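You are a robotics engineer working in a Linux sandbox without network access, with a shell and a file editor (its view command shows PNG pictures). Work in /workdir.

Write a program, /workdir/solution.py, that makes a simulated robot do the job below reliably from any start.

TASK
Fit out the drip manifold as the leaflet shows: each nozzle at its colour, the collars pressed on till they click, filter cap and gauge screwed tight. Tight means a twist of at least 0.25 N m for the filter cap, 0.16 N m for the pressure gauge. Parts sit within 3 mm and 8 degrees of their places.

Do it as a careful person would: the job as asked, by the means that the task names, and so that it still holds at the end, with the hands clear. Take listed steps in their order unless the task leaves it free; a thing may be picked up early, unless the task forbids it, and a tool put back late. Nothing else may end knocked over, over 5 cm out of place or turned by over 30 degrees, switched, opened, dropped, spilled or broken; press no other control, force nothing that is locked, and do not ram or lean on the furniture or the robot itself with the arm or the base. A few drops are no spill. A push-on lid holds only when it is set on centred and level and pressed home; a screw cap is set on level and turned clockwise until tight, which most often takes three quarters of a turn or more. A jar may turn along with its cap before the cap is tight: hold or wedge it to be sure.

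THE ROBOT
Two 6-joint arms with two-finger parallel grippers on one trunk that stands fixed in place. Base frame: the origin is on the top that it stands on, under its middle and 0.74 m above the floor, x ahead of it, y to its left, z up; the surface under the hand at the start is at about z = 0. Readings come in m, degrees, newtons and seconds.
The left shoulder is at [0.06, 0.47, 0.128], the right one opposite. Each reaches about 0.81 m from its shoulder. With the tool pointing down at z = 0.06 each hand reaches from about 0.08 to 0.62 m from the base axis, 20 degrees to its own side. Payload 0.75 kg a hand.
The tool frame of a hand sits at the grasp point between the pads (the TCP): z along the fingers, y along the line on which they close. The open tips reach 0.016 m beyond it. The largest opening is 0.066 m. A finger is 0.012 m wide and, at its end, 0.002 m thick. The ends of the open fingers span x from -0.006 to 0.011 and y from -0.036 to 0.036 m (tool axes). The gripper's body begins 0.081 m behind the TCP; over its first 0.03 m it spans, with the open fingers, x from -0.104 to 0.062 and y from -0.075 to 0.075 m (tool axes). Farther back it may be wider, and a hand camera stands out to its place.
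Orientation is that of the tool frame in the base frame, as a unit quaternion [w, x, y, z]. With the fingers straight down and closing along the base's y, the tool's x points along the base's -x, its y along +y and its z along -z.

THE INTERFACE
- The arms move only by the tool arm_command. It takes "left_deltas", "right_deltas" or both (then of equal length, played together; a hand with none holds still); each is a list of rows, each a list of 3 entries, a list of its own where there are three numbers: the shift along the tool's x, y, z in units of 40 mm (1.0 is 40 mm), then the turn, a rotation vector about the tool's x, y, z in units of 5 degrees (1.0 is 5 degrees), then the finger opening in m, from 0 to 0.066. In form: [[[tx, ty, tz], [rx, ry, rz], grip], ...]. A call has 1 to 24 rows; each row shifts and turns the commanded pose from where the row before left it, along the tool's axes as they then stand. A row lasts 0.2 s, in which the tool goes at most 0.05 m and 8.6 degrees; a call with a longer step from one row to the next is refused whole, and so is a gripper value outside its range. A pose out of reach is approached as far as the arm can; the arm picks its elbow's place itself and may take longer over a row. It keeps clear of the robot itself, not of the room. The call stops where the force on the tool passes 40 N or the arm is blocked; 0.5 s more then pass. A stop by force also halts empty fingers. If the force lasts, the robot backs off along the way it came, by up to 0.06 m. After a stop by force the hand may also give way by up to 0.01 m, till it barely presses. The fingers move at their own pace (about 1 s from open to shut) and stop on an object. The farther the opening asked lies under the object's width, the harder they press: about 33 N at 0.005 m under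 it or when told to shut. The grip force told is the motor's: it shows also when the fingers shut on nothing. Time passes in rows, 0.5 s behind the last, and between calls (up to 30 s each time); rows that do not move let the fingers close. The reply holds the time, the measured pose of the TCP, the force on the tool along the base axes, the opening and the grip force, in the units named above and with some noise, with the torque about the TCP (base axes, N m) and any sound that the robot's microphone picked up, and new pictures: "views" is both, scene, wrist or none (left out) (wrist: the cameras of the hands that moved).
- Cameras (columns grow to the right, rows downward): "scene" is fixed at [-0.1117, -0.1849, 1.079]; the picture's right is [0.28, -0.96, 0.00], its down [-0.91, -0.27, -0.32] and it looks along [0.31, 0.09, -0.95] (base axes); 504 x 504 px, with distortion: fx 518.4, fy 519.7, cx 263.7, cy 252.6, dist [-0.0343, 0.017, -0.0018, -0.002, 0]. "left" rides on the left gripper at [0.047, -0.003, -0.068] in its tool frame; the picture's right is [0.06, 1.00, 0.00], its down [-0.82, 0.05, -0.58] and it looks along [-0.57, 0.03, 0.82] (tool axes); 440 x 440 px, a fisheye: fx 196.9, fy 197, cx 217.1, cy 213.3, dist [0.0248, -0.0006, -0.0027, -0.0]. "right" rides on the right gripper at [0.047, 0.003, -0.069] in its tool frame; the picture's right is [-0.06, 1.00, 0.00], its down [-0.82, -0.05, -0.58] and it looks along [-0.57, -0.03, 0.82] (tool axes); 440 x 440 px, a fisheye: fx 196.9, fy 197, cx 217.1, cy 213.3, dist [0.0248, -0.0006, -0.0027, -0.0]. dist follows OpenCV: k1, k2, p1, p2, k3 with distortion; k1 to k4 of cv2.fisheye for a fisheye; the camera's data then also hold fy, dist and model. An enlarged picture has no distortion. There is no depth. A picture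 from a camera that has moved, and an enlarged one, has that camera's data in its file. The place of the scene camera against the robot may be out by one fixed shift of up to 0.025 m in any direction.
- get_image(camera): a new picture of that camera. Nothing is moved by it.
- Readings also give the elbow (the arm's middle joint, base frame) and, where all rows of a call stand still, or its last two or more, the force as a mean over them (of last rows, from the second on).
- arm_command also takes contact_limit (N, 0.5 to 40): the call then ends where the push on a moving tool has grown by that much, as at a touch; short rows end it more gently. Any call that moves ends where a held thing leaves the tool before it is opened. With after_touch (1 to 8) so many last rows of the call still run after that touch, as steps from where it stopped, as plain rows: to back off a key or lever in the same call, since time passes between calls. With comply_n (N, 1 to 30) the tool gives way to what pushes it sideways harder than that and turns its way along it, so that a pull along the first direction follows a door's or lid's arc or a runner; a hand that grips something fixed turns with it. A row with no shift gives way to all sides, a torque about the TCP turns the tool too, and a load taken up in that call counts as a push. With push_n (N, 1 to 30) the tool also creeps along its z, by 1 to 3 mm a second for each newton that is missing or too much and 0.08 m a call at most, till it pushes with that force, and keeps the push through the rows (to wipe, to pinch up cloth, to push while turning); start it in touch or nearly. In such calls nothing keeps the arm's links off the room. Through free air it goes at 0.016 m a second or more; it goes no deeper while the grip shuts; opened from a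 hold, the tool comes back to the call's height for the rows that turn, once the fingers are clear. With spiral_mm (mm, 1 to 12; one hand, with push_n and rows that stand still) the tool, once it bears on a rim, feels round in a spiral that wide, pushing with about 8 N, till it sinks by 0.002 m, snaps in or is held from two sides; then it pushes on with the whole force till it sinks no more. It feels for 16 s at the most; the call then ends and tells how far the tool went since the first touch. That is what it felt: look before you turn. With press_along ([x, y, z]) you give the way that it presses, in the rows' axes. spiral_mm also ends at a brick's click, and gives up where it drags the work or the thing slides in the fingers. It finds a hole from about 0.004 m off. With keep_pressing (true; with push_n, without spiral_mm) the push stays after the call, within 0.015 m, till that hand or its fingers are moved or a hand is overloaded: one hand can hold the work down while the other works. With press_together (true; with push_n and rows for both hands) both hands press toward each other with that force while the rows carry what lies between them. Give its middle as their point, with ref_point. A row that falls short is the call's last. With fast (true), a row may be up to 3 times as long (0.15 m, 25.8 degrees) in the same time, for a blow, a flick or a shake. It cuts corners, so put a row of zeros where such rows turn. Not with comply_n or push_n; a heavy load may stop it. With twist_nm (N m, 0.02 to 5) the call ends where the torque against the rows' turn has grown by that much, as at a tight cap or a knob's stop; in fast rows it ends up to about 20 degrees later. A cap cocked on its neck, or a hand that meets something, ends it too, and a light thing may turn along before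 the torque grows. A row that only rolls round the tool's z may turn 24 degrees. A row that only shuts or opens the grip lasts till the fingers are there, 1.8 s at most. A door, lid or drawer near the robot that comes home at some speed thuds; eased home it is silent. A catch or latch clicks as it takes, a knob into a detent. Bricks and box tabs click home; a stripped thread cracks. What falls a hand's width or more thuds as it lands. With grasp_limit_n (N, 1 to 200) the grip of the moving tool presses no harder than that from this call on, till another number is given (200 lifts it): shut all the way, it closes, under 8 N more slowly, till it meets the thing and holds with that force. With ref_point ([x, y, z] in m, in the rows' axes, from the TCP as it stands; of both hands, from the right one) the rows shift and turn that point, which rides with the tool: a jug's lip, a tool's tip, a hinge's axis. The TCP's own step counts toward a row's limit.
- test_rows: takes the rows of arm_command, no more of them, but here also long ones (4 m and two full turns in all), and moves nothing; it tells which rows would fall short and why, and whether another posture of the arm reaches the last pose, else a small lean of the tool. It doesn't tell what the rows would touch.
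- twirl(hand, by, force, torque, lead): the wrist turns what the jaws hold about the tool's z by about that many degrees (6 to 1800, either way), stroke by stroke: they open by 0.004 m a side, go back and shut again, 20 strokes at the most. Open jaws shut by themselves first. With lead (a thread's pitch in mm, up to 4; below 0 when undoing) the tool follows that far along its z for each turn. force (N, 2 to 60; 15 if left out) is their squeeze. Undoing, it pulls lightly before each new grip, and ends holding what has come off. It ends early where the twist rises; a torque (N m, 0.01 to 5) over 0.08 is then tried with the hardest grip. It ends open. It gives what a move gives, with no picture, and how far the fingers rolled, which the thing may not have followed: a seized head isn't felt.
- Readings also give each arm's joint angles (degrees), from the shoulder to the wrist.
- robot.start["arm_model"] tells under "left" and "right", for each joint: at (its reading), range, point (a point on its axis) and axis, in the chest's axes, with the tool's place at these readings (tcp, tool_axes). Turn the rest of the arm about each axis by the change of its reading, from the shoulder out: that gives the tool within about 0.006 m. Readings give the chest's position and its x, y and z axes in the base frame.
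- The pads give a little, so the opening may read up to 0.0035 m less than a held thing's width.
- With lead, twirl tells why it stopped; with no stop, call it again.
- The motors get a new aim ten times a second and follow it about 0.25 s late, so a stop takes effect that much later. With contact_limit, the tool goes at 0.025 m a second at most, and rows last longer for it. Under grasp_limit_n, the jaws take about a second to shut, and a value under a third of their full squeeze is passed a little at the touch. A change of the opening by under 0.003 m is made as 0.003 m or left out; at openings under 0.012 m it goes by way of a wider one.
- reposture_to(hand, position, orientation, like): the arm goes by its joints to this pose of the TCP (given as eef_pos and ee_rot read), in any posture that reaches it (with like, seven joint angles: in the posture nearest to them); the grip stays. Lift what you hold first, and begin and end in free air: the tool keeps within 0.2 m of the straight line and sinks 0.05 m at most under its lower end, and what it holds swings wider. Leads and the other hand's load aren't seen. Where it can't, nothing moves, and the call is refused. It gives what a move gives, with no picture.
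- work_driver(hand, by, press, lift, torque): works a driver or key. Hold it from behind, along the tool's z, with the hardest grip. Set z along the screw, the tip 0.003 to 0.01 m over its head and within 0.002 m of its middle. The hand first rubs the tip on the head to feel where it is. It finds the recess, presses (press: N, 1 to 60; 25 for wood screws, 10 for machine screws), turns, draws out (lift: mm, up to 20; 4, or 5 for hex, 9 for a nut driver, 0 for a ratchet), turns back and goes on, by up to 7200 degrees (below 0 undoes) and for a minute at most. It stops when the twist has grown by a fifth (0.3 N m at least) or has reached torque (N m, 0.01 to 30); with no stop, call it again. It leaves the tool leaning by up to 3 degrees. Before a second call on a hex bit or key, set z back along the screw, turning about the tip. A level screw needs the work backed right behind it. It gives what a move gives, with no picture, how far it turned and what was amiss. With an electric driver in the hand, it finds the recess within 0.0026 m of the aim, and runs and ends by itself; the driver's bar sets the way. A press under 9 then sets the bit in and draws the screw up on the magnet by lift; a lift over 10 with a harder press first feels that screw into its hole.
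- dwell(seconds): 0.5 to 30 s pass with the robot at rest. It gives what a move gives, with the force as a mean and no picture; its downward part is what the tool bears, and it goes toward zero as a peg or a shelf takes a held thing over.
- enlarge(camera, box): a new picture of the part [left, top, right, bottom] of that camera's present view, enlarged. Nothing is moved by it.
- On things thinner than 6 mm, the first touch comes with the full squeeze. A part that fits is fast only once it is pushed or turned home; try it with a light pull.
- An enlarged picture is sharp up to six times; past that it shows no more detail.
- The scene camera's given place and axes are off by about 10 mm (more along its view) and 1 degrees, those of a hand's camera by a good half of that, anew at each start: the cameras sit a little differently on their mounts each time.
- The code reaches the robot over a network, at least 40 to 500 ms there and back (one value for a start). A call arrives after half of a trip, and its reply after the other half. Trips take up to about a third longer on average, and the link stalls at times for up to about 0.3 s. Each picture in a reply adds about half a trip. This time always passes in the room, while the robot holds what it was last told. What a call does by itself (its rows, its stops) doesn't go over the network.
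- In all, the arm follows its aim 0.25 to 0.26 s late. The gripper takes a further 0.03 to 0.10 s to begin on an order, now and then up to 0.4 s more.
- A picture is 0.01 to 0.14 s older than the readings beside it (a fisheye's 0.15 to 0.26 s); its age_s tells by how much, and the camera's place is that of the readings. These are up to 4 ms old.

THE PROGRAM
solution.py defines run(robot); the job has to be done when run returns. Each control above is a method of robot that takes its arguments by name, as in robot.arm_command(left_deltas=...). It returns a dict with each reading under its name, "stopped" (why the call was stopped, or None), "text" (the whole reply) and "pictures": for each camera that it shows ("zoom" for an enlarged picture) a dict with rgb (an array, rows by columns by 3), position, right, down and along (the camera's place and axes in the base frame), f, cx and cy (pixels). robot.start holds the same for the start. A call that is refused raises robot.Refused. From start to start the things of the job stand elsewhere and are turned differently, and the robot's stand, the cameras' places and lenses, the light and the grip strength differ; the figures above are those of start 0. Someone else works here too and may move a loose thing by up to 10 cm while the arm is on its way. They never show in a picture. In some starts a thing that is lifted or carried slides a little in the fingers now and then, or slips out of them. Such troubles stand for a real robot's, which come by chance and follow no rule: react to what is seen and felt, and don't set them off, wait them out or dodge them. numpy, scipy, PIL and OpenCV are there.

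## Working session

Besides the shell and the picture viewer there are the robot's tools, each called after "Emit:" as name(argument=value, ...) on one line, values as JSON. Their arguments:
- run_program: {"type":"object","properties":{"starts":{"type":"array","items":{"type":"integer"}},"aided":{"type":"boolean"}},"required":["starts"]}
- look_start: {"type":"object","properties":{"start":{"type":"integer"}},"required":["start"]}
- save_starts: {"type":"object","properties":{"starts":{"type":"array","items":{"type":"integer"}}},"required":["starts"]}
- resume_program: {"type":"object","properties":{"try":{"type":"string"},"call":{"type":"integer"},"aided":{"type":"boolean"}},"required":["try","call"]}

Start 0 reads:
clock: 0.0
left_eef_pos: [0.287, 0.025, 0.2487]
left_ee_rot: [-0.004, 0.003, 1.0, 0.008]
left_wrist_force: [0.1, 0.4, 0.4]
left_wrist_torque: [-0.03, -0.02, 0.01]
left_finger_gap: 0.066
left_gripper_force: 0.0
left_joint angles: [62.9, 36.2, 0.0, 31.5, 0.1, 113.3, 62.6]
left_elbow: [0.1619, 0.2689, 0.3351]
right_eef_pos: [0.2817, -0.2135, 0.2981]
right_ee_rot: [-0.004, -0.002, 1.0, -0.005]
right_wrist_force: [0.7, -0.6, 0.8]
right_wrist_torque: [0.03, 0.0, -0.03]
right_finger_gap: 0.066
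right_gripper_force: 0.1
right_joint angles: [49.2, -1.9, 0.0, 78.8, 0.0, 103.9, 48.9]
right_elbow: [0.0921, -0.4321, 0.4299]
chest position: [-0.0001, -0.0001, 0.128]
chest axes: [[1.0, -0.0002, 0.0], [0.0002, 1.0, 0.0], [0.0, 0.0, 1.0]]
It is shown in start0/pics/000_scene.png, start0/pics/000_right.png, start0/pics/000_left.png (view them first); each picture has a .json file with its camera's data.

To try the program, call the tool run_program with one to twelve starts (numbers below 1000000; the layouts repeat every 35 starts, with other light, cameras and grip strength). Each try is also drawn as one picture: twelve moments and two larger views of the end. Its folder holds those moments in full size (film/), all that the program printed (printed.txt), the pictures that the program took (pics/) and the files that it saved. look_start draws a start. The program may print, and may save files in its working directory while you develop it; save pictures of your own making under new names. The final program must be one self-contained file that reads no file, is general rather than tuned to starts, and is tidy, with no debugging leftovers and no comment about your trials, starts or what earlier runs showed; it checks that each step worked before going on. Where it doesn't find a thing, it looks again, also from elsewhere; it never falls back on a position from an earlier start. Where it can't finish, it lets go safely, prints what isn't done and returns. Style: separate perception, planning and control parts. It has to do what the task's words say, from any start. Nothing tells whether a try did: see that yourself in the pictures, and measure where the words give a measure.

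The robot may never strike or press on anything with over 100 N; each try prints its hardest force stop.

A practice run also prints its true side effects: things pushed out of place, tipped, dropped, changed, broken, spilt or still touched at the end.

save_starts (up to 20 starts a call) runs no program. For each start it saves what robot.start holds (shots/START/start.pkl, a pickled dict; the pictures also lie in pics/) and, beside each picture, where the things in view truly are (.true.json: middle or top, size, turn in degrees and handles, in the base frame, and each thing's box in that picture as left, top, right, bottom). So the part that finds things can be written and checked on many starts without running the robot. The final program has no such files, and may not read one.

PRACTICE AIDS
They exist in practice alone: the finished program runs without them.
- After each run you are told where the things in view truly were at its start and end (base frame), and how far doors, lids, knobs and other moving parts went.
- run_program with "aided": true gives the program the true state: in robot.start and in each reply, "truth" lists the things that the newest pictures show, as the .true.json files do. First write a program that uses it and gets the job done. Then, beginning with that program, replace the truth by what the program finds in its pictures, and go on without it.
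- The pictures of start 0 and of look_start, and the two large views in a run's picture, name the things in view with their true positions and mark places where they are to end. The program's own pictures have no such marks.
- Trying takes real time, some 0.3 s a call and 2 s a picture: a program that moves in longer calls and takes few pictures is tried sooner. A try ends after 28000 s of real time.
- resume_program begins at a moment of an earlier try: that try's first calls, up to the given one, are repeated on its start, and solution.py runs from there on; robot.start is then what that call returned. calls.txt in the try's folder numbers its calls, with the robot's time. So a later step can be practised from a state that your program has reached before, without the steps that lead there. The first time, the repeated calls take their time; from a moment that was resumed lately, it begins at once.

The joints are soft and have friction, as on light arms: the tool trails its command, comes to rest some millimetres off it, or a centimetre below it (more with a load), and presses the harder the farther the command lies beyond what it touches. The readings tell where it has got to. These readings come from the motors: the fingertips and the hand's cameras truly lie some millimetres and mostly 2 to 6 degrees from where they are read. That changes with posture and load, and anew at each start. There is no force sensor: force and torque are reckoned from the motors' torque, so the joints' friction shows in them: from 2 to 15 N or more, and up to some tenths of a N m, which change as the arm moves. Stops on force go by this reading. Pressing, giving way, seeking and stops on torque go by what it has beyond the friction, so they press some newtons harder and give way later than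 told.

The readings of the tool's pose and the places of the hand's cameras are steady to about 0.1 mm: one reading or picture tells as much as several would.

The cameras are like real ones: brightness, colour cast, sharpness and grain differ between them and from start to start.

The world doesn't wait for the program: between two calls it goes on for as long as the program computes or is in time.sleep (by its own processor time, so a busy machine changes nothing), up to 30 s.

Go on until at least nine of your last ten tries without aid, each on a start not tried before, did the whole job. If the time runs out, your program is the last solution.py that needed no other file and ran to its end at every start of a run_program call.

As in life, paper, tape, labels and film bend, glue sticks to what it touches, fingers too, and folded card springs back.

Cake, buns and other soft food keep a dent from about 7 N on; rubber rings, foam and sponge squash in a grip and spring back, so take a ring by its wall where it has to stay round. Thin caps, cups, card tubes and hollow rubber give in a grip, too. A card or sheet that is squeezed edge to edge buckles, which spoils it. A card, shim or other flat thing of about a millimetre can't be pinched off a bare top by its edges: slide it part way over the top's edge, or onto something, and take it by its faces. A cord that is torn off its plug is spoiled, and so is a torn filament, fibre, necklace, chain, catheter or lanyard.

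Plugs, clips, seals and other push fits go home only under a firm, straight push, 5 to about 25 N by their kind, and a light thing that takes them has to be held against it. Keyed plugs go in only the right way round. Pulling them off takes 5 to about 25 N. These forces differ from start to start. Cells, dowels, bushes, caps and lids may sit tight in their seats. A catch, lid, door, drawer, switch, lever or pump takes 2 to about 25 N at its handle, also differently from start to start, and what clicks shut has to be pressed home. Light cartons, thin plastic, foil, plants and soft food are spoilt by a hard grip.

```bash
cd /workdir; ls -laR . | head -50; cat start0/pics/*.json; nproc; free -g; python3 -V; python3 -c "import cv2, scipy, numpy; print(cv2.__version__, scipy.__version__, numpy.__version__)"
```

```text
.:
total 16
drwxr-xr-x  4 agent agent 4096 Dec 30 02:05 .
drwxr-xr-x 22 root  root  4096 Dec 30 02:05 ..
drwxr-xr-x  2 agent agent 4096 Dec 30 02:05 pics
drwxr-xr-x  3 agent agent 4096 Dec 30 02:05 start0

./pics:
total 8
drwxr-xr-x 2 agent agent 4096 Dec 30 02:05 .
drwxr-xr-x 4 agent agent 4096 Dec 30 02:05 ..

./start0:
total 12
drwxr-xr-x 3 agent agent 4096 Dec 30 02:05 .
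drwxr-xr-x 4 agent agent 4096 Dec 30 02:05 ..
drwxr-xr-x 2 agent agent 4096 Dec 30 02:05 pics

./start0/pics:
total 872
drwxr-xr-x 2 agent agent   4096 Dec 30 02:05 .
drwxr-xr-x 3 agent agent   4096 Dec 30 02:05 ..
-rw-r--r-- 1 agent agent    272 Jan  1  1970 000_left.json
-rw-r--r-- 1 agent agent 278241 Jan  1  1970 000_left.png
-rw-r--r-- 1 agent agent    275 Jan  1  1970 000_right.json
-rw-r--r-- 1 agent agent 241463 Jan  1  1970 000_right.png
-rw-r--r-- 1 agent agent    276 Jan  1  1970 000_scene.json
-rw-r--r-- 1 agent agent 351474 Jan  1  1970 000_scene.png
{"position": [0.2407, 0.0209, 0.3187], "right": [-0.054, 0.9984, 0.0158], "down": [0.8218, 0.0354, 0.5687], "along": [0.5672, 0.0436, -0.8224], "f": 196.9, "cx": 217.1, "cy": 213.3, "fy": 197.0, "dist": [0.0248, -0.0006, -0.0027, -0.0], "model": "fisheye", "age_s": 0.219}{"position": [0.2364, -0.2097, 0.3663], "right": [0.0557, 0.9984, -0.0107], "down": [0.8218, -0.0398, 0.5684], "along": [0.567, -0.0405, -0.8227], "f": 196.9, "cx": 217.1, "cy": 213.3, "fy": 197.0, "dist": [0.0248, -0.0006, -0.0027, -0.0], "model": "fisheye", "age_s": 0.195}{"position": [-0.1117, -0.1849, 1.079], "right": [0.2833, -0.959, 0.0], "down": [-0.9079, -0.2682, -0.3223], "along": [0.3091, 0.0913, -0.9466], "f": 518.4, "cx": 263.7, "cy": 252.6, "fy": 519.7, "dist": [-0.0343, 0.017, -0.0018, -0.002, 0], "model": "radial", "age_s": 0.026}2
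               total        used        free      shared  buff/cache   available
Mem:               3           0           3           0           0           3
Swap:              0           0           0
Python 3.13.15
4.12.0 1.16.1 2.3.5
```

View /workdir/start0/pics/000_scene.png

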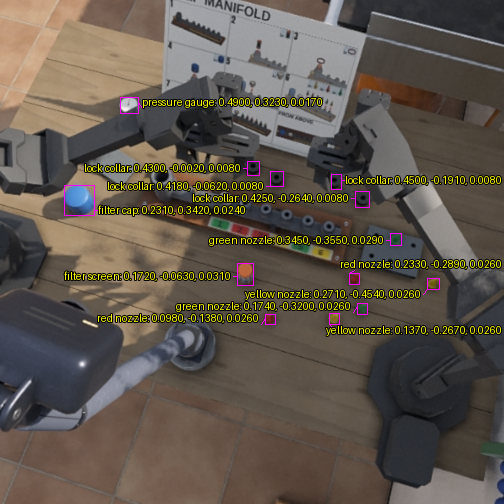

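View /workdir/start0/pics/000_right.png

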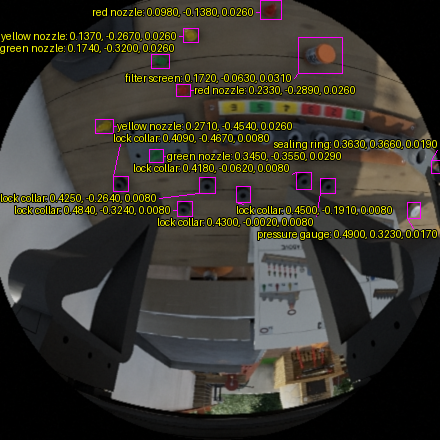

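View /workdir/start0/pics/000_left.png

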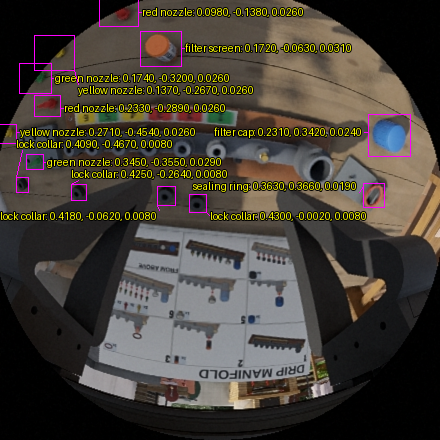

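Emit:
save_starts(starts=[0,1,2,3,4,5,6,7,8,9,10,11,12,13,14,15,16,17,18,19])

```text
shots/0: start.pkl, pics/000_scene.true.json, pics/000_right.true.json, pics/000_left.true.json
shots/1: start.pkl, pics/000_scene.true.json, pics/000_right.true.json, pics/000_left.true.json
shots/2: start.pkl, pics/000_scene.true.json, pics/000_right.true.json, pics/000_left.true.json
shots/3: start.pkl, pics/000_scene.true.json, pics/000_right.true.json, pics/000_left.true.json
shots/4: start.pkl, pics/000_scene.true.json, pics/000_right.true.json, pics/000_left.true.json
shots/5: start.pkl, pics/000_scene.true.json, pics/000_right.true.json, pics/000_left.true.json
shots/6: start.pkl, pics/000_scene.true.json, pics/000_right.true.json, pics/000_left.true.json
shots/7: start.pkl, pics/000_scene.true.json, pics/000_right.true.json, pics/000_left.true.json
shots/8: start.pkl, pics/000_scene.true.json, pics/000_right.true.json, pics/000_left.true.json
shots/9: start.pkl, pics/000_scene.true.json, pics/000_right.true.json, pics/000_left.true.json
shots/10: start.pkl, pics/000_scene.true.json, pics/000_right.true.json, pics/000_left.true.json
shots/11: start.pkl, pics/000_scene.true.json, pics/000_right.true.json, pics/000_left.true.json
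shots/12: start.pkl, pics/000_scene.true.json, pics/000_right.true.json, pics/000_left.true.json
shots/13: start.pkl, pics/000_scene.true.json, pics/000_right.true.json, pics/000_left.true.json
shots/14: start.pkl, pics/000_scene.true.json, pics/000_right.true.json, pics/000_left.true.json
shots/15: start.pkl, pics/000_scene.true.json, pics/000_right.true.json, pics/000_left.true.json
shots/16: start.pkl, pics/000_scene.true.json, pics/000_right.true.json, pics/000_left.true.json
shots/17: start.pkl, pics/000_scene.true.json, pics/000_right.true.json, pics/000_left.true.json
shots/18: start.pkl, pics/000_scene.true.json, pics/000_right.true.json, pics/000_left.true.json
shots/19: start.pkl, pics/000_scene.true.json, pics/000_right.true.json, pics/000_left.true.json
```

Emit:
look_start(start=1)

```text
clock: 0.0
left_eef_pos: [0.2877, 0.0252, 0.2491]
left_ee_rot: [-0.004, 0.003, 1.0, 0.008]
left_wrist_force: [0.1, 0.1, 0.1]
left_wrist_torque: [-0.03, -0.02, 0.0]
left_finger_gap: 0.0661
left_gripper_force: 0.1
left_joint angles: [62.9, 36.3, 0.0, 31.3, 0.0, 113.4, 62.6]
left_elbow: [0.1627, 0.2689, 0.3351]
right_eef_pos: [0.3413, -0.2401, 0.251]
right_ee_rot: [-0.004, 0.001, 1.0, -0.005]
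right_wrist_force: [-0.2, 0.2, -0.5]
right_wrist_torque: [0.03, -0.01, 0.01]
right_finger_gap: 0.0661
right_gripper_force: 0.0
right_joint angles: [39.3, 1.4, 0.0, 84.0, -0.1, 95.4, 39.3]
right_elbow: [0.1118, -0.428, 0.426]
chest position: [0.0001, 0.0001, 0.1279]
chest axes: [[1.0, -0.0002, 0.0], [0.0002, 1.0, 0.0], [0.0, 0.0, 1.0]]
pictures: runs/002_start1/pics/000_scene.png, runs/002_start1/pics/000_right.png, runs/002_start1/pics/000_left.png
```

```bash
cd /workdir; ls -R shots/0 runs; cat shots/0/pics/000_scene.true.json; echo; python3 -c "
import pickle
s=pickle.load(open('shots/0/start.pkl','rb'))
for k,v in s.items():
    if k=='pictures':
        for c,p in v.items(): print(c,{a:(b if a!='rgb' else b.shape) for a,b in p.items()})
    else: print(k,repr(v))
"
```

```text
runs:
002_start1

runs/002_start1:
pics

runs/002_start1/pics:
000_left.json
000_left.png
000_right.json
000_right.png
000_scene.json
000_scene.png

shots/0:
pics
start.pkl

shots/0/pics:
000_left.json
000_left.png
000_left.true.json
000_right.json
000_right.png
000_right.true.json
000_scene.json
000_scene.png
000_scene.true.json
{"time_s": 0.0, "things": [{"name": "green nozzle", "centre": [0.174, -0.32, 0.026], "size": [0.021, 0.021, 0.052], "yaw": 46.0, "tilt": 0, "foot_top_z": [0.0, 0.052], "box": [357, 303, 367, 314]}, {"name": "red nozzle", "centre": [0.098, -0.138, 0.026], "size": [0.021, 0.021, 0.052], "yaw": 61.0, "tilt": 0, "foot_top_z": [0.0, 0.052], "box": [265, 314, 275, 324]}, {"name": "red nozzle", "centre": [0.233, -0.289, 0.026], "size": [0.021, 0.021, 0.052], "yaw": 84.0, "tilt": 0, "foot_top_z": [0.0, 0.052], "box": [349, 273, 359, 284]}, {"name": "yellow nozzle", "centre": [0.137, -0.267, 0.026], "size": [0.021, 0.021, 0.052], "yaw": -59.0, "tilt": 0, "foot_top_z": [0.0,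 0.052], "box": [329, 313, 339, 324]}, {"name": "green nozzle", "centre": [0.345, -0.355, 0.029], "size": [0.021, 0.021, 0.052], "yaw": -90.0, "tilt": 0, "foot_top_z": [0.003, 0.055], "box": [390, 233, 401, 245]}, {"name": "yellow nozzle", "centre": [0.271, -0.454, 0.026], "size": [0.021, 0.021, 0.052], "yaw": 20.0, "tilt": 0, "foot_top_z": [0.0, 0.052], "box": [427, 278, 439, 289]}, {"name": "filter screen", "centre": [0.172, -0.063, 0.031], "size": [0.031, 0.031, 0.062], "yaw": -101.0, "tilt": 0, "foot_top_z": [0.0, 0.062], "box": [237, 263, 253, 285]}, {"name": "sealing ring", "centre": [0.363, 0.366, 0.019], "size": [0.054, 0.054, 0.005], "yaw": -108.0, "tilt": 0, "foot_top_z": [0.016, 0.021]}, {"name": "lock collar", "centre": [0.43, -0.002, 0.008], "size": [0.03, 0.03, 0.016], "yaw": 76.0, "tilt": 0, "foot_top_z": [0.0, 0.016], "box": [247, 161, 259, 175]}, {"name": "lock collar", "centre": [0.418, -0.062, 0.008], "size": [0.03, 0.03, 0.016], "yaw": -120.0, "tilt": 0, "foot_top_z": [0.0, 0.016], "box": [270, 171, 283, 186]}, {"name": "lock collar", "centre": [0.45, -0.191, 0.008], "size": [0.03, 0.03, 0.016], "yaw": -122.0, "tilt": 0, "foot_top_z": [0.0, 0.016], "box": [331, 174, 341, 189]}, {"name": "lock collar", "centre": [0.425, -0.264, 0.008], "size": [0.03, 0.03, 0.016], "yaw": -10.0, "tilt": 0, "foot_top_z": [0.0, 0.016], "box": [355, 191, 369, 207]}, {"name": "lock collar", "centre": [0.484, -0.324, 0.008], "size": [0.03, 0.03, 0.016], "yaw": -173.0, "tilt": 0, "foot_top_z": [0.0, 0.016]}, {"name": "lock collar", "centre": [0.409, -0.467, 0.008], "size": [0.03, 0.03, 0.016], "yaw": 35.0, "tilt": 0, "foot_top_z": [0.0, 0.016]}, {"name": "filter cap", "centre": [0.231, 0.342, 0.024], "size": [0.054, 0.054, 0.048], "yaw": 180.0, "tilt": 0, "foot_top_z": [0.0,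 0.048], "box": [64, 185, 94, 215]}, {"name": "pressure gauge", "centre": [0.49, 0.323, 0.017], "size": [0.042, 0.042, 0.034], "yaw": 148.0, "tilt": 0, "foot_top_z": [0.0, 0.034], "box": [120, 97, 138, 113]}]}
stopped None
text 'clock: 0.0\nleft_eef_pos: [0.287, 0.025, 0.2487]\nleft_ee_rot: [-0.004, 0.003, 1.0, 0.008]\nleft_wrist_force: [0.1, 0.4, 0.4]\nleft_wrist_torque: [-0.03, -0.02, 0.01]\nleft_finger_gap: 0.066\nleft_gripper_force: 0.0\nleft_joint angles: [62.9, 36.2, 0.0, 31.5, 0.1, 113.3, 62.6]\nleft_elbow: [0.1619, 0.2689, 0.3351]\nright_eef_pos: [0.2817, -0.2135, 0.2981]\nright_ee_rot: [-0.004, -0.002, 1.0, -0.005]\nright_wrist_force: [0.7, -0.6, 0.8]\nright_wrist_torque: [0.03, 0.0, -0.03]\nright_finger_gap: 0.066\nright_gripper_force: 0.1\nright_joint angles: [49.2, -1.9, 0.0, 78.8, 0.0, 103.9, 48.9]\nright_elbow: [0.0921, -0.4321, 0.4299]\nchest position: [-0.0001, -0.0001, 0.128]\nchest axes: [[1.0, -0.0002, 0.0], [0.0002, 1.0, 0.0], [0.0, 0.0, 1.0]]'
clock 0.0
left_eef_pos [0.287, 0.025, 0.2487]
left_ee_rot [-0.004, 0.003, 1.0, 0.008]
left_wrist_force [0.1, 0.4, 0.4]
left_wrist_torque [-0.03, -0.02, 0.01]
left_finger_gap 0.066
left_gripper_force 0.0
left_joint angles [62.9, 36.2, 0.0, 31.5, 0.1, 113.3, 62.6]
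left_elbow [0.1619, 0.2689, 0.3351]
right_eef_pos [0.2817, -0.2135, 0.2981]
right_ee_rot [-0.004, -0.002, 1.0, -0.005]
right_wrist_force [0.7, -0.6, 0.8]
right_wrist_torque [0.03, 0.0, -0.03]
right_finger_gap 0.066
right_gripper_force 0.1
right_joint angles [49.2, -1.9, 0.0, 78.8, 0.0, 103.9, 48.9]
right_elbow [0.0921, -0.4321, 0.4299]
chest position [-0.0001, -0.0001, 0.128]
chest axes [[1.0, -0.0002, 0.0], [0.0002, 1.0, 0.0], [0.0, 0.0, 1.0]]
scene {'position': array([-0.1117, -0.1849,  1.079 ]), 'right': array([ 0.2833, -0.959 ,  0.    ]), 'down': array([-0.9079, -0.2682, -0.3223]), 'along': array([ 0.3091,  0.0913, -0.9466]), 'f': 518.4, 'cx': 263.7, 'cy': 252.6, 'fy': 519.7, 'dist': array([-0.0343,  0.017 , -0.0018, -0.002 ,  0.    ]), 'model': 'radial', 'age_s': 0.026, 'rgb': (504, 504, 3)}
right {'position': array([ 0.2364, -0.2097,  0.3663]), 'right': array([ 0.0557,  0.9984, -0.0107]), 'down': array([ 0.8218, -0.0398,  0.5684]), 'along': array([ 0.567 , -0.0405, -0.8227]), 'f': 196.9, 'cx': 217.1, 'cy': 213.3, 'fy': 197.0, 'dist': array([ 0.0248, -0.0006, -0.0027, -0.    ]), 'model': 'fisheye', 'age_s': 0.195, 'rgb': (440, 440, 3)}
left {'position': array([0.2407, 0.0209, 0.3187]), 'right': array([-0.054 ,  0.9984,  0.0158]), 'down': array([0.8218, 0.0354, 0.5687]), 'along': array([ 0.5672,  0.0436, -0.8224]), 'f': 196.9, 'cx': 217.1, 'cy': 213.3, 'fy': 197.0, 'dist': array([ 0.0248, -0.0006, -0.0027, -0.    ]), 'model': 'fisheye', 'age_s': 0.219, 'rgb': (440, 440, 3)}
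arm_model {'left': {'at': [62.95, 36.19, 0.0, 31.55, 0.07, 113.26, 62.59], 'range': [[-175.0, 175.0], [-104.0, 70.0], [0.0, 0.0], [2.0, 178.0], [-175.0, 175.0], [-105.0, 126.0], [-175.0, 175.0]], 'point': [[0.06, 0.47, -0.048], [0.06, 0.47, 0.0], [0.06, 0.47, 0.0], [0.1624, 0.2694, 0.207], [0.2466, 0.1046, 0.2828], [0.2887, 0.0222, 0.3206], [0.2878, 0.0237, 0.2159]], 'axis': [[0.0, 0.0, -1.0], [0.8906, 0.4548, 0.0], [0.0, 0.0, 0.0], [0.8906, 0.4548, 0.0], [-0.4209, 0.8242, -0.3788], [0.8908, 0.4544, -0.0011], [0.0089, -0.0151, 0.9998]], 'slides': [False, False, False, False, False, False, False], 'tcp': [0.287, 0.0252, 0.1209], 'tool_axes': [[-1.0, 0.0059, 0.0082], [0.006, 0.9999, 0.015], [-0.0081, 0.0151, -0.9999]]}, 'right': {'at': [49.19, -1.86, 0.0, 78.77, -0.03, 103.89, 48.91], 'range': [[-175.0, 175.0], [-104.0, 70.0], [0.0, 0.0], [2.0, 178.0], [-175.0, 175.0], [-105.0, 126.0], [-175.0, 175.0]], 'point': [[0.06, -0.47, -0.048], [0.06, -0.47, 0.0], [0.06, -0.47, 0.0], [0.0925, -0.4323, 0.3018], [0.2198, -0.2849, 0.3471], [0.2835, -0.2112, 0.3698], [0.2826, -0.2123, 0.265]], 'axis': [[0.0, 0.0, 1.0], [-0.7569, 0.6535, 0.0], [0.0, 0.0, 0.0], [-0.7569, 0.6535, 0.0], [0.6365, 0.7373, 0.2265], [-0.7569, 0.6536, -0.0005], [-0.0087, -0.0108, -0.9999]], 'slides': [False, False, False, False, False, False, False], 'tcp': [0.2818, -0.2133, 0.17], 'tool_axes': [[-1.0, -0.004, 0.0079], [-0.0041, 0.9999, -0.0108], [-0.0079, -0.0108, -0.9999]]}}
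```

View /workdir/runs/002_start1/pics/000_scene.png

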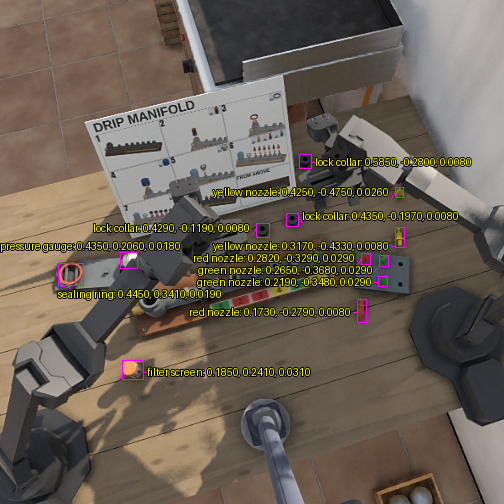

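```bash
cd /workdir; cat > solution.py <<'EOF'
import numpy as np
from scipy.spatial.transform import Rotation as R
def run(robot):
    s=robot.start
    print(s.keys()); print([m for m in dir(robot) if not m.startswith('_')])
    print(s.get('truth'))
    r=robot.reposture_to(hand='left',position=[0.30,0.47,0.30],orientation=[0,0,1,0]); print(r['text'])
    r=robot.reposture_to(hand='right',position=[0.30,-0.55,0.30],orientation=[0,0,1,0]); print(r['text'])
    r=robot.get_image(camera='scene'); print(r['text']); print(r.keys())
    for box in ([155,0,365,160],[160,0,260,100],[220,0,320,100],[270,20,370,120],[160,60,260,160],[220,60,320,160],[270,70,370,170],[130,150,250,270],[240,170,360,290],[340,210,440,310],[40,80,160,220]):
        r=robot.enlarge(camera='scene',box=box); print(r['text']); 
        p=r['pictures']['zoom']; print({a:(b if a!='rgb' else b.shape) for a,b in p.items()})
EOF
```

```text
(no output)
```

Emit:
run_program(starts=[0], aided=true)

```text
start 0: the program ran to its end; ended at 7 s after 14 calls; force stops 0; side effects: none; picture: runs/003_start0/film.png
truly, at the start (base frame, m): green nozzle middle [0.174, -0.32, 0.026], turned 46.0 degrees; red nozzle middle [0.098, -0.138, 0.026], turned 61.0 degrees; red nozzle middle [0.233, -0.289, 0.026], turned 84.0 degrees; yellow nozzle middle [0.137, -0.267, 0.026], turned -59.0 degrees; green nozzle middle [0.345, -0.355, 0.029], turned -90.0 degrees; yellow nozzle middle [0.271, -0.454, 0.026], turned 20.0 degrees; filter screen middle [0.172, -0.063, 0.031], turned -101.0 degrees; sealing ring middle [0.363, 0.366, 0.019], turned -108.0 degrees; lock collar middle [0.43, -0.002, 0.008], turned 76.0 degrees; lock collar middle [0.418, -0.062, 0.008], turned -120.0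 degrees; lock collar middle [0.45, -0.191, 0.008], turned -122.0 degrees; lock collar middle [0.425, -0.264, 0.008], turned -10.0 degrees; lock collar middle [0.484, -0.324, 0.008], turned -173.0 degrees; lock collar middle [0.409, -0.467, 0.008], turned 35.0 degrees; filter cap middle [0.231, 0.342, 0.024], turned 180.0 degrees; pressure gauge middle [0.49, 0.323, 0.017], turned 148.0 degrees
truly, at the end (base frame, m): green nozzle middle [0.174, -0.32, 0.026], turned 46.0 degrees; red nozzle middle [0.098, -0.138, 0.026], turned 61.0 degrees; red nozzle middle [0.233, -0.289, 0.026], turned 84.0 degrees; yellow nozzle middle [0.137, -0.267, 0.026], turned -59.0 degrees; green nozzle middle [0.345, -0.355, 0.029], turned -90.0 degrees; yellow nozzle middle [0.271, -0.454, 0.026], turned 20.0 degrees; filter screen middle [0.172, -0.063, 0.031], turned -101.0 degrees; sealing ring middle [0.363, 0.366, 0.019], turned -108.0 degrees; lock collar middle [0.43, -0.002, 0.008], turned 76.0 degrees; lock collar middle [0.418, -0.062, 0.008], turned -120.0 degrees; lock collar middle [0.45, -0.191, 0.008], turned -122.0 degrees; lock collar middle [0.425, -0.264, 0.008], turned -10.0 degrees; lock collar middle [0.484, -0.324, 0.008], turned -173.0 degrees; lock collar middle [0.409, -0.467, 0.008], turned 35.0 degrees; filter cap middle [0.231, 0.342, 0.024], turned 180.0 degrees; pressure gauge middle [0.49, 0.323, 0.017], turned 148.0 degrees
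'cy': 1264.4, 'age_s': 0.024, 'rgb': (504, 504, 3)}
4.99 times; it has an f, cx and cy of its own
{'position': array([-0.1117, -0.1849,  1.079 ]), 'right': array([ 0.2833, -0.959 ,  0.    ]), 'down': array([-0.9079, -0.2682, -0.3223]), 'along': array([ 0.3091,  0.0913, -0.9466]), 'f': 2587.2, 'cx': -31.6, 'cy': 1164.4, 'age_s': 0.022, 'rgb': (504, 504, 3)}
5.02 times; it has an f, cx and cy of its own
{'position': array([-0.1117, -0.1849,  1.079 ]), 'right': array([ 0.2833, -0.959 ,  0.    ]), 'down': array([-0.9079, -0.2682, -0.3223]), 'along': array([ 0.3091,  0.0913, -0.9466]), 'f': 2604.7, 'cx': 521.8, 'cy': 967.9, 'age_s': 0.033, 'rgb': (504, 504, 3)}
5.02 times; it has an f, cx and cy of its own
{'position': array([-0.1117, -0.1849,  1.079 ]), 'right': array([ 0.2833, -0.959 ,  0.    ]), 'down': array([-0.9079, -0.2682, -0.3223]), 'along': array([ 0.3091,  0.0913, -0.9466]), 'f': 2602.5, 'cx': 219.4, 'cy': 967.5, 'age_s': 0.03, 'rgb': (504, 504, 3)}
5.01 times; it has an f, cx and cy of its own
{'position': array([-0.1117, -0.1849,  1.079 ]), 'right': array([ 0.2833, -0.959 ,  0.    ]), 'down': array([-0.9079, -0.2682, -0.3223]), 'along': array([ 0.3091,  0.0913, -0.9466]), 'f': 2595.9, 'cx': -31.9, 'cy': 916.2, 'age_s': 0.018, 'rgb': (504, 504, 3)}
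4.19 times; it has an f, cx and cy of its own
{'position': array([-0.1117, -0.1849,  1.079 ]), 'right': array([ 0.2833, -0.959 ,  0.    ]), 'down': array([-0.9079, -0.2682, -0.3223]), 'along': array([ 0.3091,  0.0913, -0.9466]), 'f': 2174.5, 'cx': 561.2, 'cy': 430.1, 'age_s': 0.026, 'rgb': (504, 504, 3)}
4.19 times; it has an f, cx and cy of its own
{'position': array([-0.1117, -0.1849,  1.079 ]), 'right': array([ 0.2833, -0.959 ,  0.    ]), 'down': array([-0.9079, -0.2682, -0.3223]), 'along': array([ 0.3091,  0.0913, -0.9466]), 'f': 2171.5, 'cx': 99.3, 'cy': 346.4, 'age_s': 0.046, 'rgb': (504, 504, 3)}
4.99 times; it has an f, cx and cy of its own
{'position': array([-0.1117, -0.1849,  1.079 ]), 'right': array([ 0.2833, -0.959 ,  0.    ]), 'down': array([-0.9079, -0.2682, -0.3223]), 'along': array([ 0.3091,  0.0913, -0.9466]), 'f': 2585.0, 'cx': -381.1, 'cy': 214.0, 'age_s': 0.034, 'rgb': (504, 504, 3)}
3.59 times; it has an f, cx and cy of its own
{'position': array([-0.1117, -0.1849,  1.079 ]), 'right': array([ 0.2833, -0.959 ,  0.    ]), 'down': array([-0.9079, -0.2682, -0.3223]), 'along': array([ 0.3091,  0.0913, -0.9466]), 'f': 1860.7, 'cx': 841.3, 'cy': 620.5, 'age_s': 0.032, 'rgb': (504, 504, 3)}
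```

```bash
cd /workdir; ls -R runs/003_start0; head -c 6000 runs/003_start0/printed.txt; cat runs/003_start0/calls.txt
```

```text
runs/003_start0:
calls.txt
film
film.png
pics
printed.txt
solution.py

runs/003_start0/film:
00_0s.png
01_0s.png
02_0s.png
03_4s.png
04_4s.png
05_4s.png
06_4s.png
07_4s.png
08_4s.png
09_7s.png
10_7s.png
11_7s.png

runs/003_start0/pics:
000_left.json
000_left.png
000_right.json
000_right.png
000_scene.json
000_scene.png
003_scene.json
003_scene.png
004_zoom.json
004_zoom.png
005_zoom.json
005_zoom.png
006_zoom.json
006_zoom.png
007_zoom.json
007_zoom.png
008_zoom.json
008_zoom.png
009_zoom.json
009_zoom.png
010_zoom.json
010_zoom.png
011_zoom.json
011_zoom.png
012_zoom.json
012_zoom.png
013_zoom.json
013_zoom.png
014_zoom.json
014_zoom.png
dict_keys(['stopped', 'text', 'clock', 'left_eef_pos', 'left_ee_rot', 'left_wrist_force', 'left_wrist_torque', 'left_finger_gap', 'left_gripper_force', 'left_joint angles', 'left_elbow', 'right_eef_pos', 'right_ee_rot', 'right_wrist_force', 'right_wrist_torque', 'right_finger_gap', 'right_gripper_force', 'right_joint angles', 'right_elbow', 'chest position', 'chest axes', 'truth', 'pictures', 'arm_model'])
['Refused', 'start']
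[{'name': 'green nozzle', 'centre': [0.174, -0.32, 0.026], 'size': [0.021, 0.021, 0.052], 'yaw': 46.0, 'tilt': 0, 'foot_top_z': [0.0, 0.052]}, {'name': 'red nozzle', 'centre': [0.098, -0.138, 0.026], 'size': [0.021, 0.021, 0.052], 'yaw': 61.0, 'tilt': 0, 'foot_top_z': [0.0, 0.052]}, {'name': 'red nozzle', 'centre': [0.233, -0.289, 0.026], 'size': [0.021, 0.021, 0.052], 'yaw': 84.0, 'tilt': 0, 'foot_top_z': [0.0, 0.052]}, {'name': 'yellow nozzle', 'centre': [0.137, -0.267, 0.026], 'size': [0.021, 0.021, 0.052], 'yaw': -59.0, 'tilt': 0, 'foot_top_z': [0.0, 0.052]}, {'name': 'green nozzle', 'centre': [0.345, -0.355, 0.029], 'size': [0.021, 0.021, 0.052], 'yaw': -90.0, 'tilt': 0, 'foot_top_z': [0.003, 0.055]}, {'name': 'yellow nozzle', 'centre': [0.271, -0.454, 0.026], 'size': [0.021, 0.021, 0.052], 'yaw': 20.0, 'tilt': 0, 'foot_top_z': [0.0, 0.052]}, {'name': 'filter screen', 'centre': [0.172, -0.063, 0.031], 'size': [0.031, 0.031, 0.062], 'yaw': -101.0, 'tilt': 0, 'foot_top_z': [0.0, 0.062]}, {'name': 'sealing ring', 'centre': [0.363, 0.366, 0.019], 'size': [0.054, 0.054, 0.005], 'yaw': -108.0, 'tilt': 0, 'foot_top_z': [0.016, 0.021]}, {'name': 'lock collar', 'centre': [0.43, -0.002, 0.008], 'size': [0.03, 0.03, 0.016], 'yaw': 76.0, 'tilt': 0, 'foot_top_z': [0.0, 0.016]}, {'name': 'lock collar', 'centre': [0.418, -0.062, 0.008], 'size': [0.03, 0.03, 0.016], 'yaw': -120.0, 'tilt': 0, 'foot_top_z': [0.0, 0.016]}, {'name': 'lock collar', 'centre': [0.45, -0.191, 0.008], 'size': [0.03, 0.03, 0.016], 'yaw': -122.0, 'tilt': 0, 'foot_top_z': [0.0, 0.016]}, {'name': 'lock collar', 'centre': [0.425, -0.264, 0.008], 'size': [0.03, 0.03, 0.016], 'yaw': -10.0, 'tilt': 0, 'foot_top_z': [0.0, 0.016]}, {'name': 'lock collar', 'centre': [0.484, -0.324, 0.008], 'size': [0.03, 0.03, 0.016],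 'yaw': -173.0, 'tilt': 0, 'foot_top_z': [0.0, 0.016]}, {'name': 'lock collar', 'centre': [0.409, -0.467, 0.008], 'size': [0.03, 0.03, 0.016], 'yaw': 35.0, 'tilt': 0, 'foot_top_z': [0.0, 0.016]}, {'name': 'filter cap', 'centre': [0.231, 0.342, 0.024], 'size': [0.054, 0.054, 0.048], 'yaw': 180.0, 'tilt': 0, 'foot_top_z': [0.0, 0.048]}, {'name': 'pressure gauge', 'centre': [0.49, 0.323, 0.017], 'size': [0.042, 0.042, 0.034], 'yaw': 148.0, 'tilt': 0, 'foot_top_z': [0.0, 0.034]}]
clock: 2.1
left_eef_pos: [0.3016, 0.4688, 0.2965]
left_ee_rot: [-0.008, 0.002, 1.0, 0.0]
left_wrist_force: [1.6, 0.3, 2.3]
left_wrist_torque: [0.02, 0.09, -0.03]
left_finger_gap: 0.066
left_gripper_force: 0.0
left_joint angles: [0.3, -20.2, 0.0, 97.5, 0.0, 103.7, 0.0]
left_elbow: [0.012, 0.4699, 0.43]
right_eef_pos: [0.2817, -0.2133, 0.2981]
right_ee_rot: [-0.003, -0.002, 1.0, -0.005]
right_wrist_force: [0.5, 0.4, 0.6]
right_wrist_torque: [-0.03, 0.07, 0.04]
right_finger_gap: 0.066
right_gripper_force: 0.1
right_joint angles: [49.2, -1.9, 0.0, 78.8, 0.0, 103.9, 48.9]
right_elbow: [0.0929, -0.432, 0.43]
chest position: [-0.0001, -0.0001, 0.128]
chest axes: [[1.0, 0.0001, 0.0], [-0.0001, 1.0, 0.0], [0.0, 0.0, 1.0]]
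clock: 4.3
left_eef_pos: [0.3014, 0.4688, 0.296]
left_ee_rot: [-0.009, 0.002, 1.0, 0.0]
left_wrist_force: [1.6, -0.4, 2.0]
left_wrist_torque: [-0.02, 0.08, -0.02]
left_finger_gap: 0.066
left_gripper_force: 0.0
left_joint angles: [0.3, -20.2, 0.0, 97.6, 0.0, 103.6, 0.0]
left_elbow: [0.012, 0.4699, 0.43]
right_eef_pos: [0.3021, -0.55, 0.2955]
right_ee_rot: [-0.008, -0.002, 1.0, 0.003]
right_wrist_force: [1.8, -1.2, 2.1]
right_wrist_torque: [0.04, 0.14, -0.01]
right_finger_gap: 0.066
right_gripper_force: 0.0
right_joint angles: [-18.3, -17.8, 0.0, 95.6, 0.0, 103.2, -18.5]
right_elbow: [0.027, -0.459, 0.432]
chest position: [-0.0001, -0.0001, 0.128]
chest axes: [[1.0, 0.0, 0.0], [0.0, 1.0, 0.0], [0.0, 0.0, 1.0]]
taken
dict_keys(['stopped', 'text', 'taken', 'truth', 'pictures'])
2.38 times; it has an f, cx and cy of its own
{'position': array([-0.1117, -0.1849,  1.079 ]), 'right': array([ 0.2833, -0.959 ,  0.    ]), 'down': array([-0.9079, -0.2682, -0.3223]), 'along': array([ 0.3091,  0.0913, -0.9466]), 'f': 1236.0, 'cx': 259.9, 'cy': 638.8, 'age_s': 0.049, 'rgb': (504, 504, 3)}
5.00 times; it has an f, cx and cy of its own
{'position': array([-0.1117, -0.1849,  1.079 ]), 'right': array([ 0.2833, -0.959 ,  0.    ]), 'down': array([-0.9079, -0.2682, -0.3223]), 'along': array([ 0.3091,  0.0913, -0.9466]), 'f': 2591.5, 'cx': 520.6, 'cy': 1265.6, 'age_s': 0.027, 'rgb': (504, 504, 3)}
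4.99 times; it has an f, cx and cy of its own
{'position': array([-0.1117, -0.1849,  1.079 ]), 'right': array([ 0.2833, -0.959 ,  0.    ]), 'down': array([-0.9079, -0.2682, -0.3223]), 'along': array([ 0.3091,  0.0913, -0.9466]), 'f': 2587.2, 'cx': 218.9, 'cy': 1264.4, 'age_s': 0.024, 'rgb': (504, 504, 3)}
4.99 times; it has an f, cx and cy of its own
{'position': array([-0.1117, -0.1849,  1.079 ]), 'right': array([ 0.2833, -0.959 ,  0.    ]), 'down': array([-0.9079, -0.2682, -0.3223]), 'along': array([ 0.3091,  0.0913, -0.9466]), 'f': 2587.2, 'cx': -31.6, 'cy': 1164.4, 'age_s': 0.022, 'rgb': (504, 504, 3)}
5.02 times; it has an f, cx and cy of its own
{'position': array([-0.1117, -0.1849,  1.079 ]), 'right': array([ 0.2833, -0.959 ,  0.    ]), 'down': array([-0.9079, -0.2682, -0.3223]), 'along': array([ 0.3091,  0.0913, -0.9466]), 'f': 2604.7, 'cx': 521.8, 'cy': 967.9, 'age_s': 0.033, 'rgb': (504, 504, 3)}
5.02 times; it has an f, cx and cy of its own
{'position': array([-0.1117, -0.1849,  1.079 ]), 'right': array([ 0.2833, -0.959 ,  0.    ]), 'down': array([-0.9079, -0.2682, -0.3223]), 'along': array([ 0.3091,  0.0913, -0.9466]), 'f': 2602.5, 'cx'1 2.1 s reposture_to
2 4.3 s reposture_to
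3 4.4 s get_image
4 4.7 s enlarge
5 4.9 s enlarge
6 5.1 s enlarge
7 5.3 s enlarge
8 5.5 s enlarge
9 5.8 s enlarge
10 6.0 s enlarge
11 6.2 s enlarge
12 6.5 s enlarge
13 6.7 s enlarge
14 6.9 s enlarge
```

View /workdir/runs/003_start0/film.png

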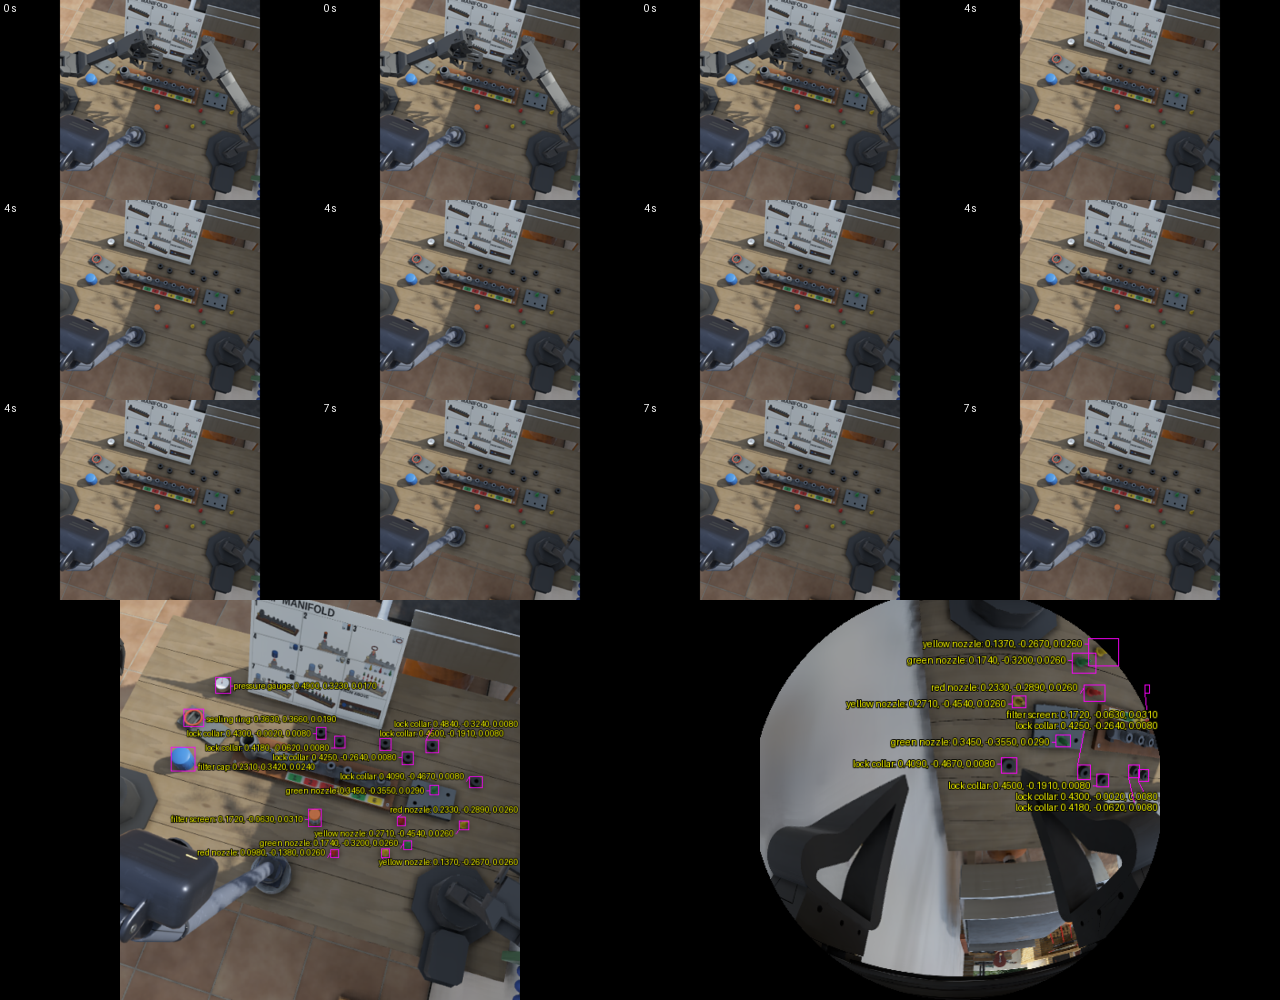

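```bash
cd /workdir; mkdir -p tools v; cat > tools/mont.py <<'EOF'
import sys
from PIL import Image, ImageDraw
def mont(files,out,cols=3,size=None,label=True):
    ims=[Image.open(f).convert('RGB') for f in files]
    if size: ims=[i.resize((size,int(size*i.height/i.width)),Image.LANCZOS) for i in ims]
    w=max(i.width for i in ims); h=max(i.height for i in ims)
    rows=(len(ims)+cols-1)//cols
    m=Image.new('RGB',(w*min(cols,len(ims)),h*rows))
    d=ImageDraw.Draw(m)
    for k,i in enumerate(ims):
        m.paste(i,((k%cols)*w,(k//cols)*h))
        if label: d.text(((k%cols)*w+3,(k//cols)*h+3),'/'.join(files[k].split('/')[-3:]).replace('/pics',''),fill=(255,255,0))
    m.save(out)
if __name__=='__main__':
    out=sys.argv[1]; cols=int(sys.argv[2]); size=int(sys.argv[3]) or None
    mont(sys.argv[4:],out,cols,size)
EOF
P=runs/003_start0/pics; python3 tools/mont.py v/a.png 3 0 $P/00{5,6,7,8,9}_zoom.png $P/010_zoom.png;  python3 tools/mont.py v/b.png 2 0 $P/01{1,2,3,4}_zoom.png
```

```text
(no output)
```

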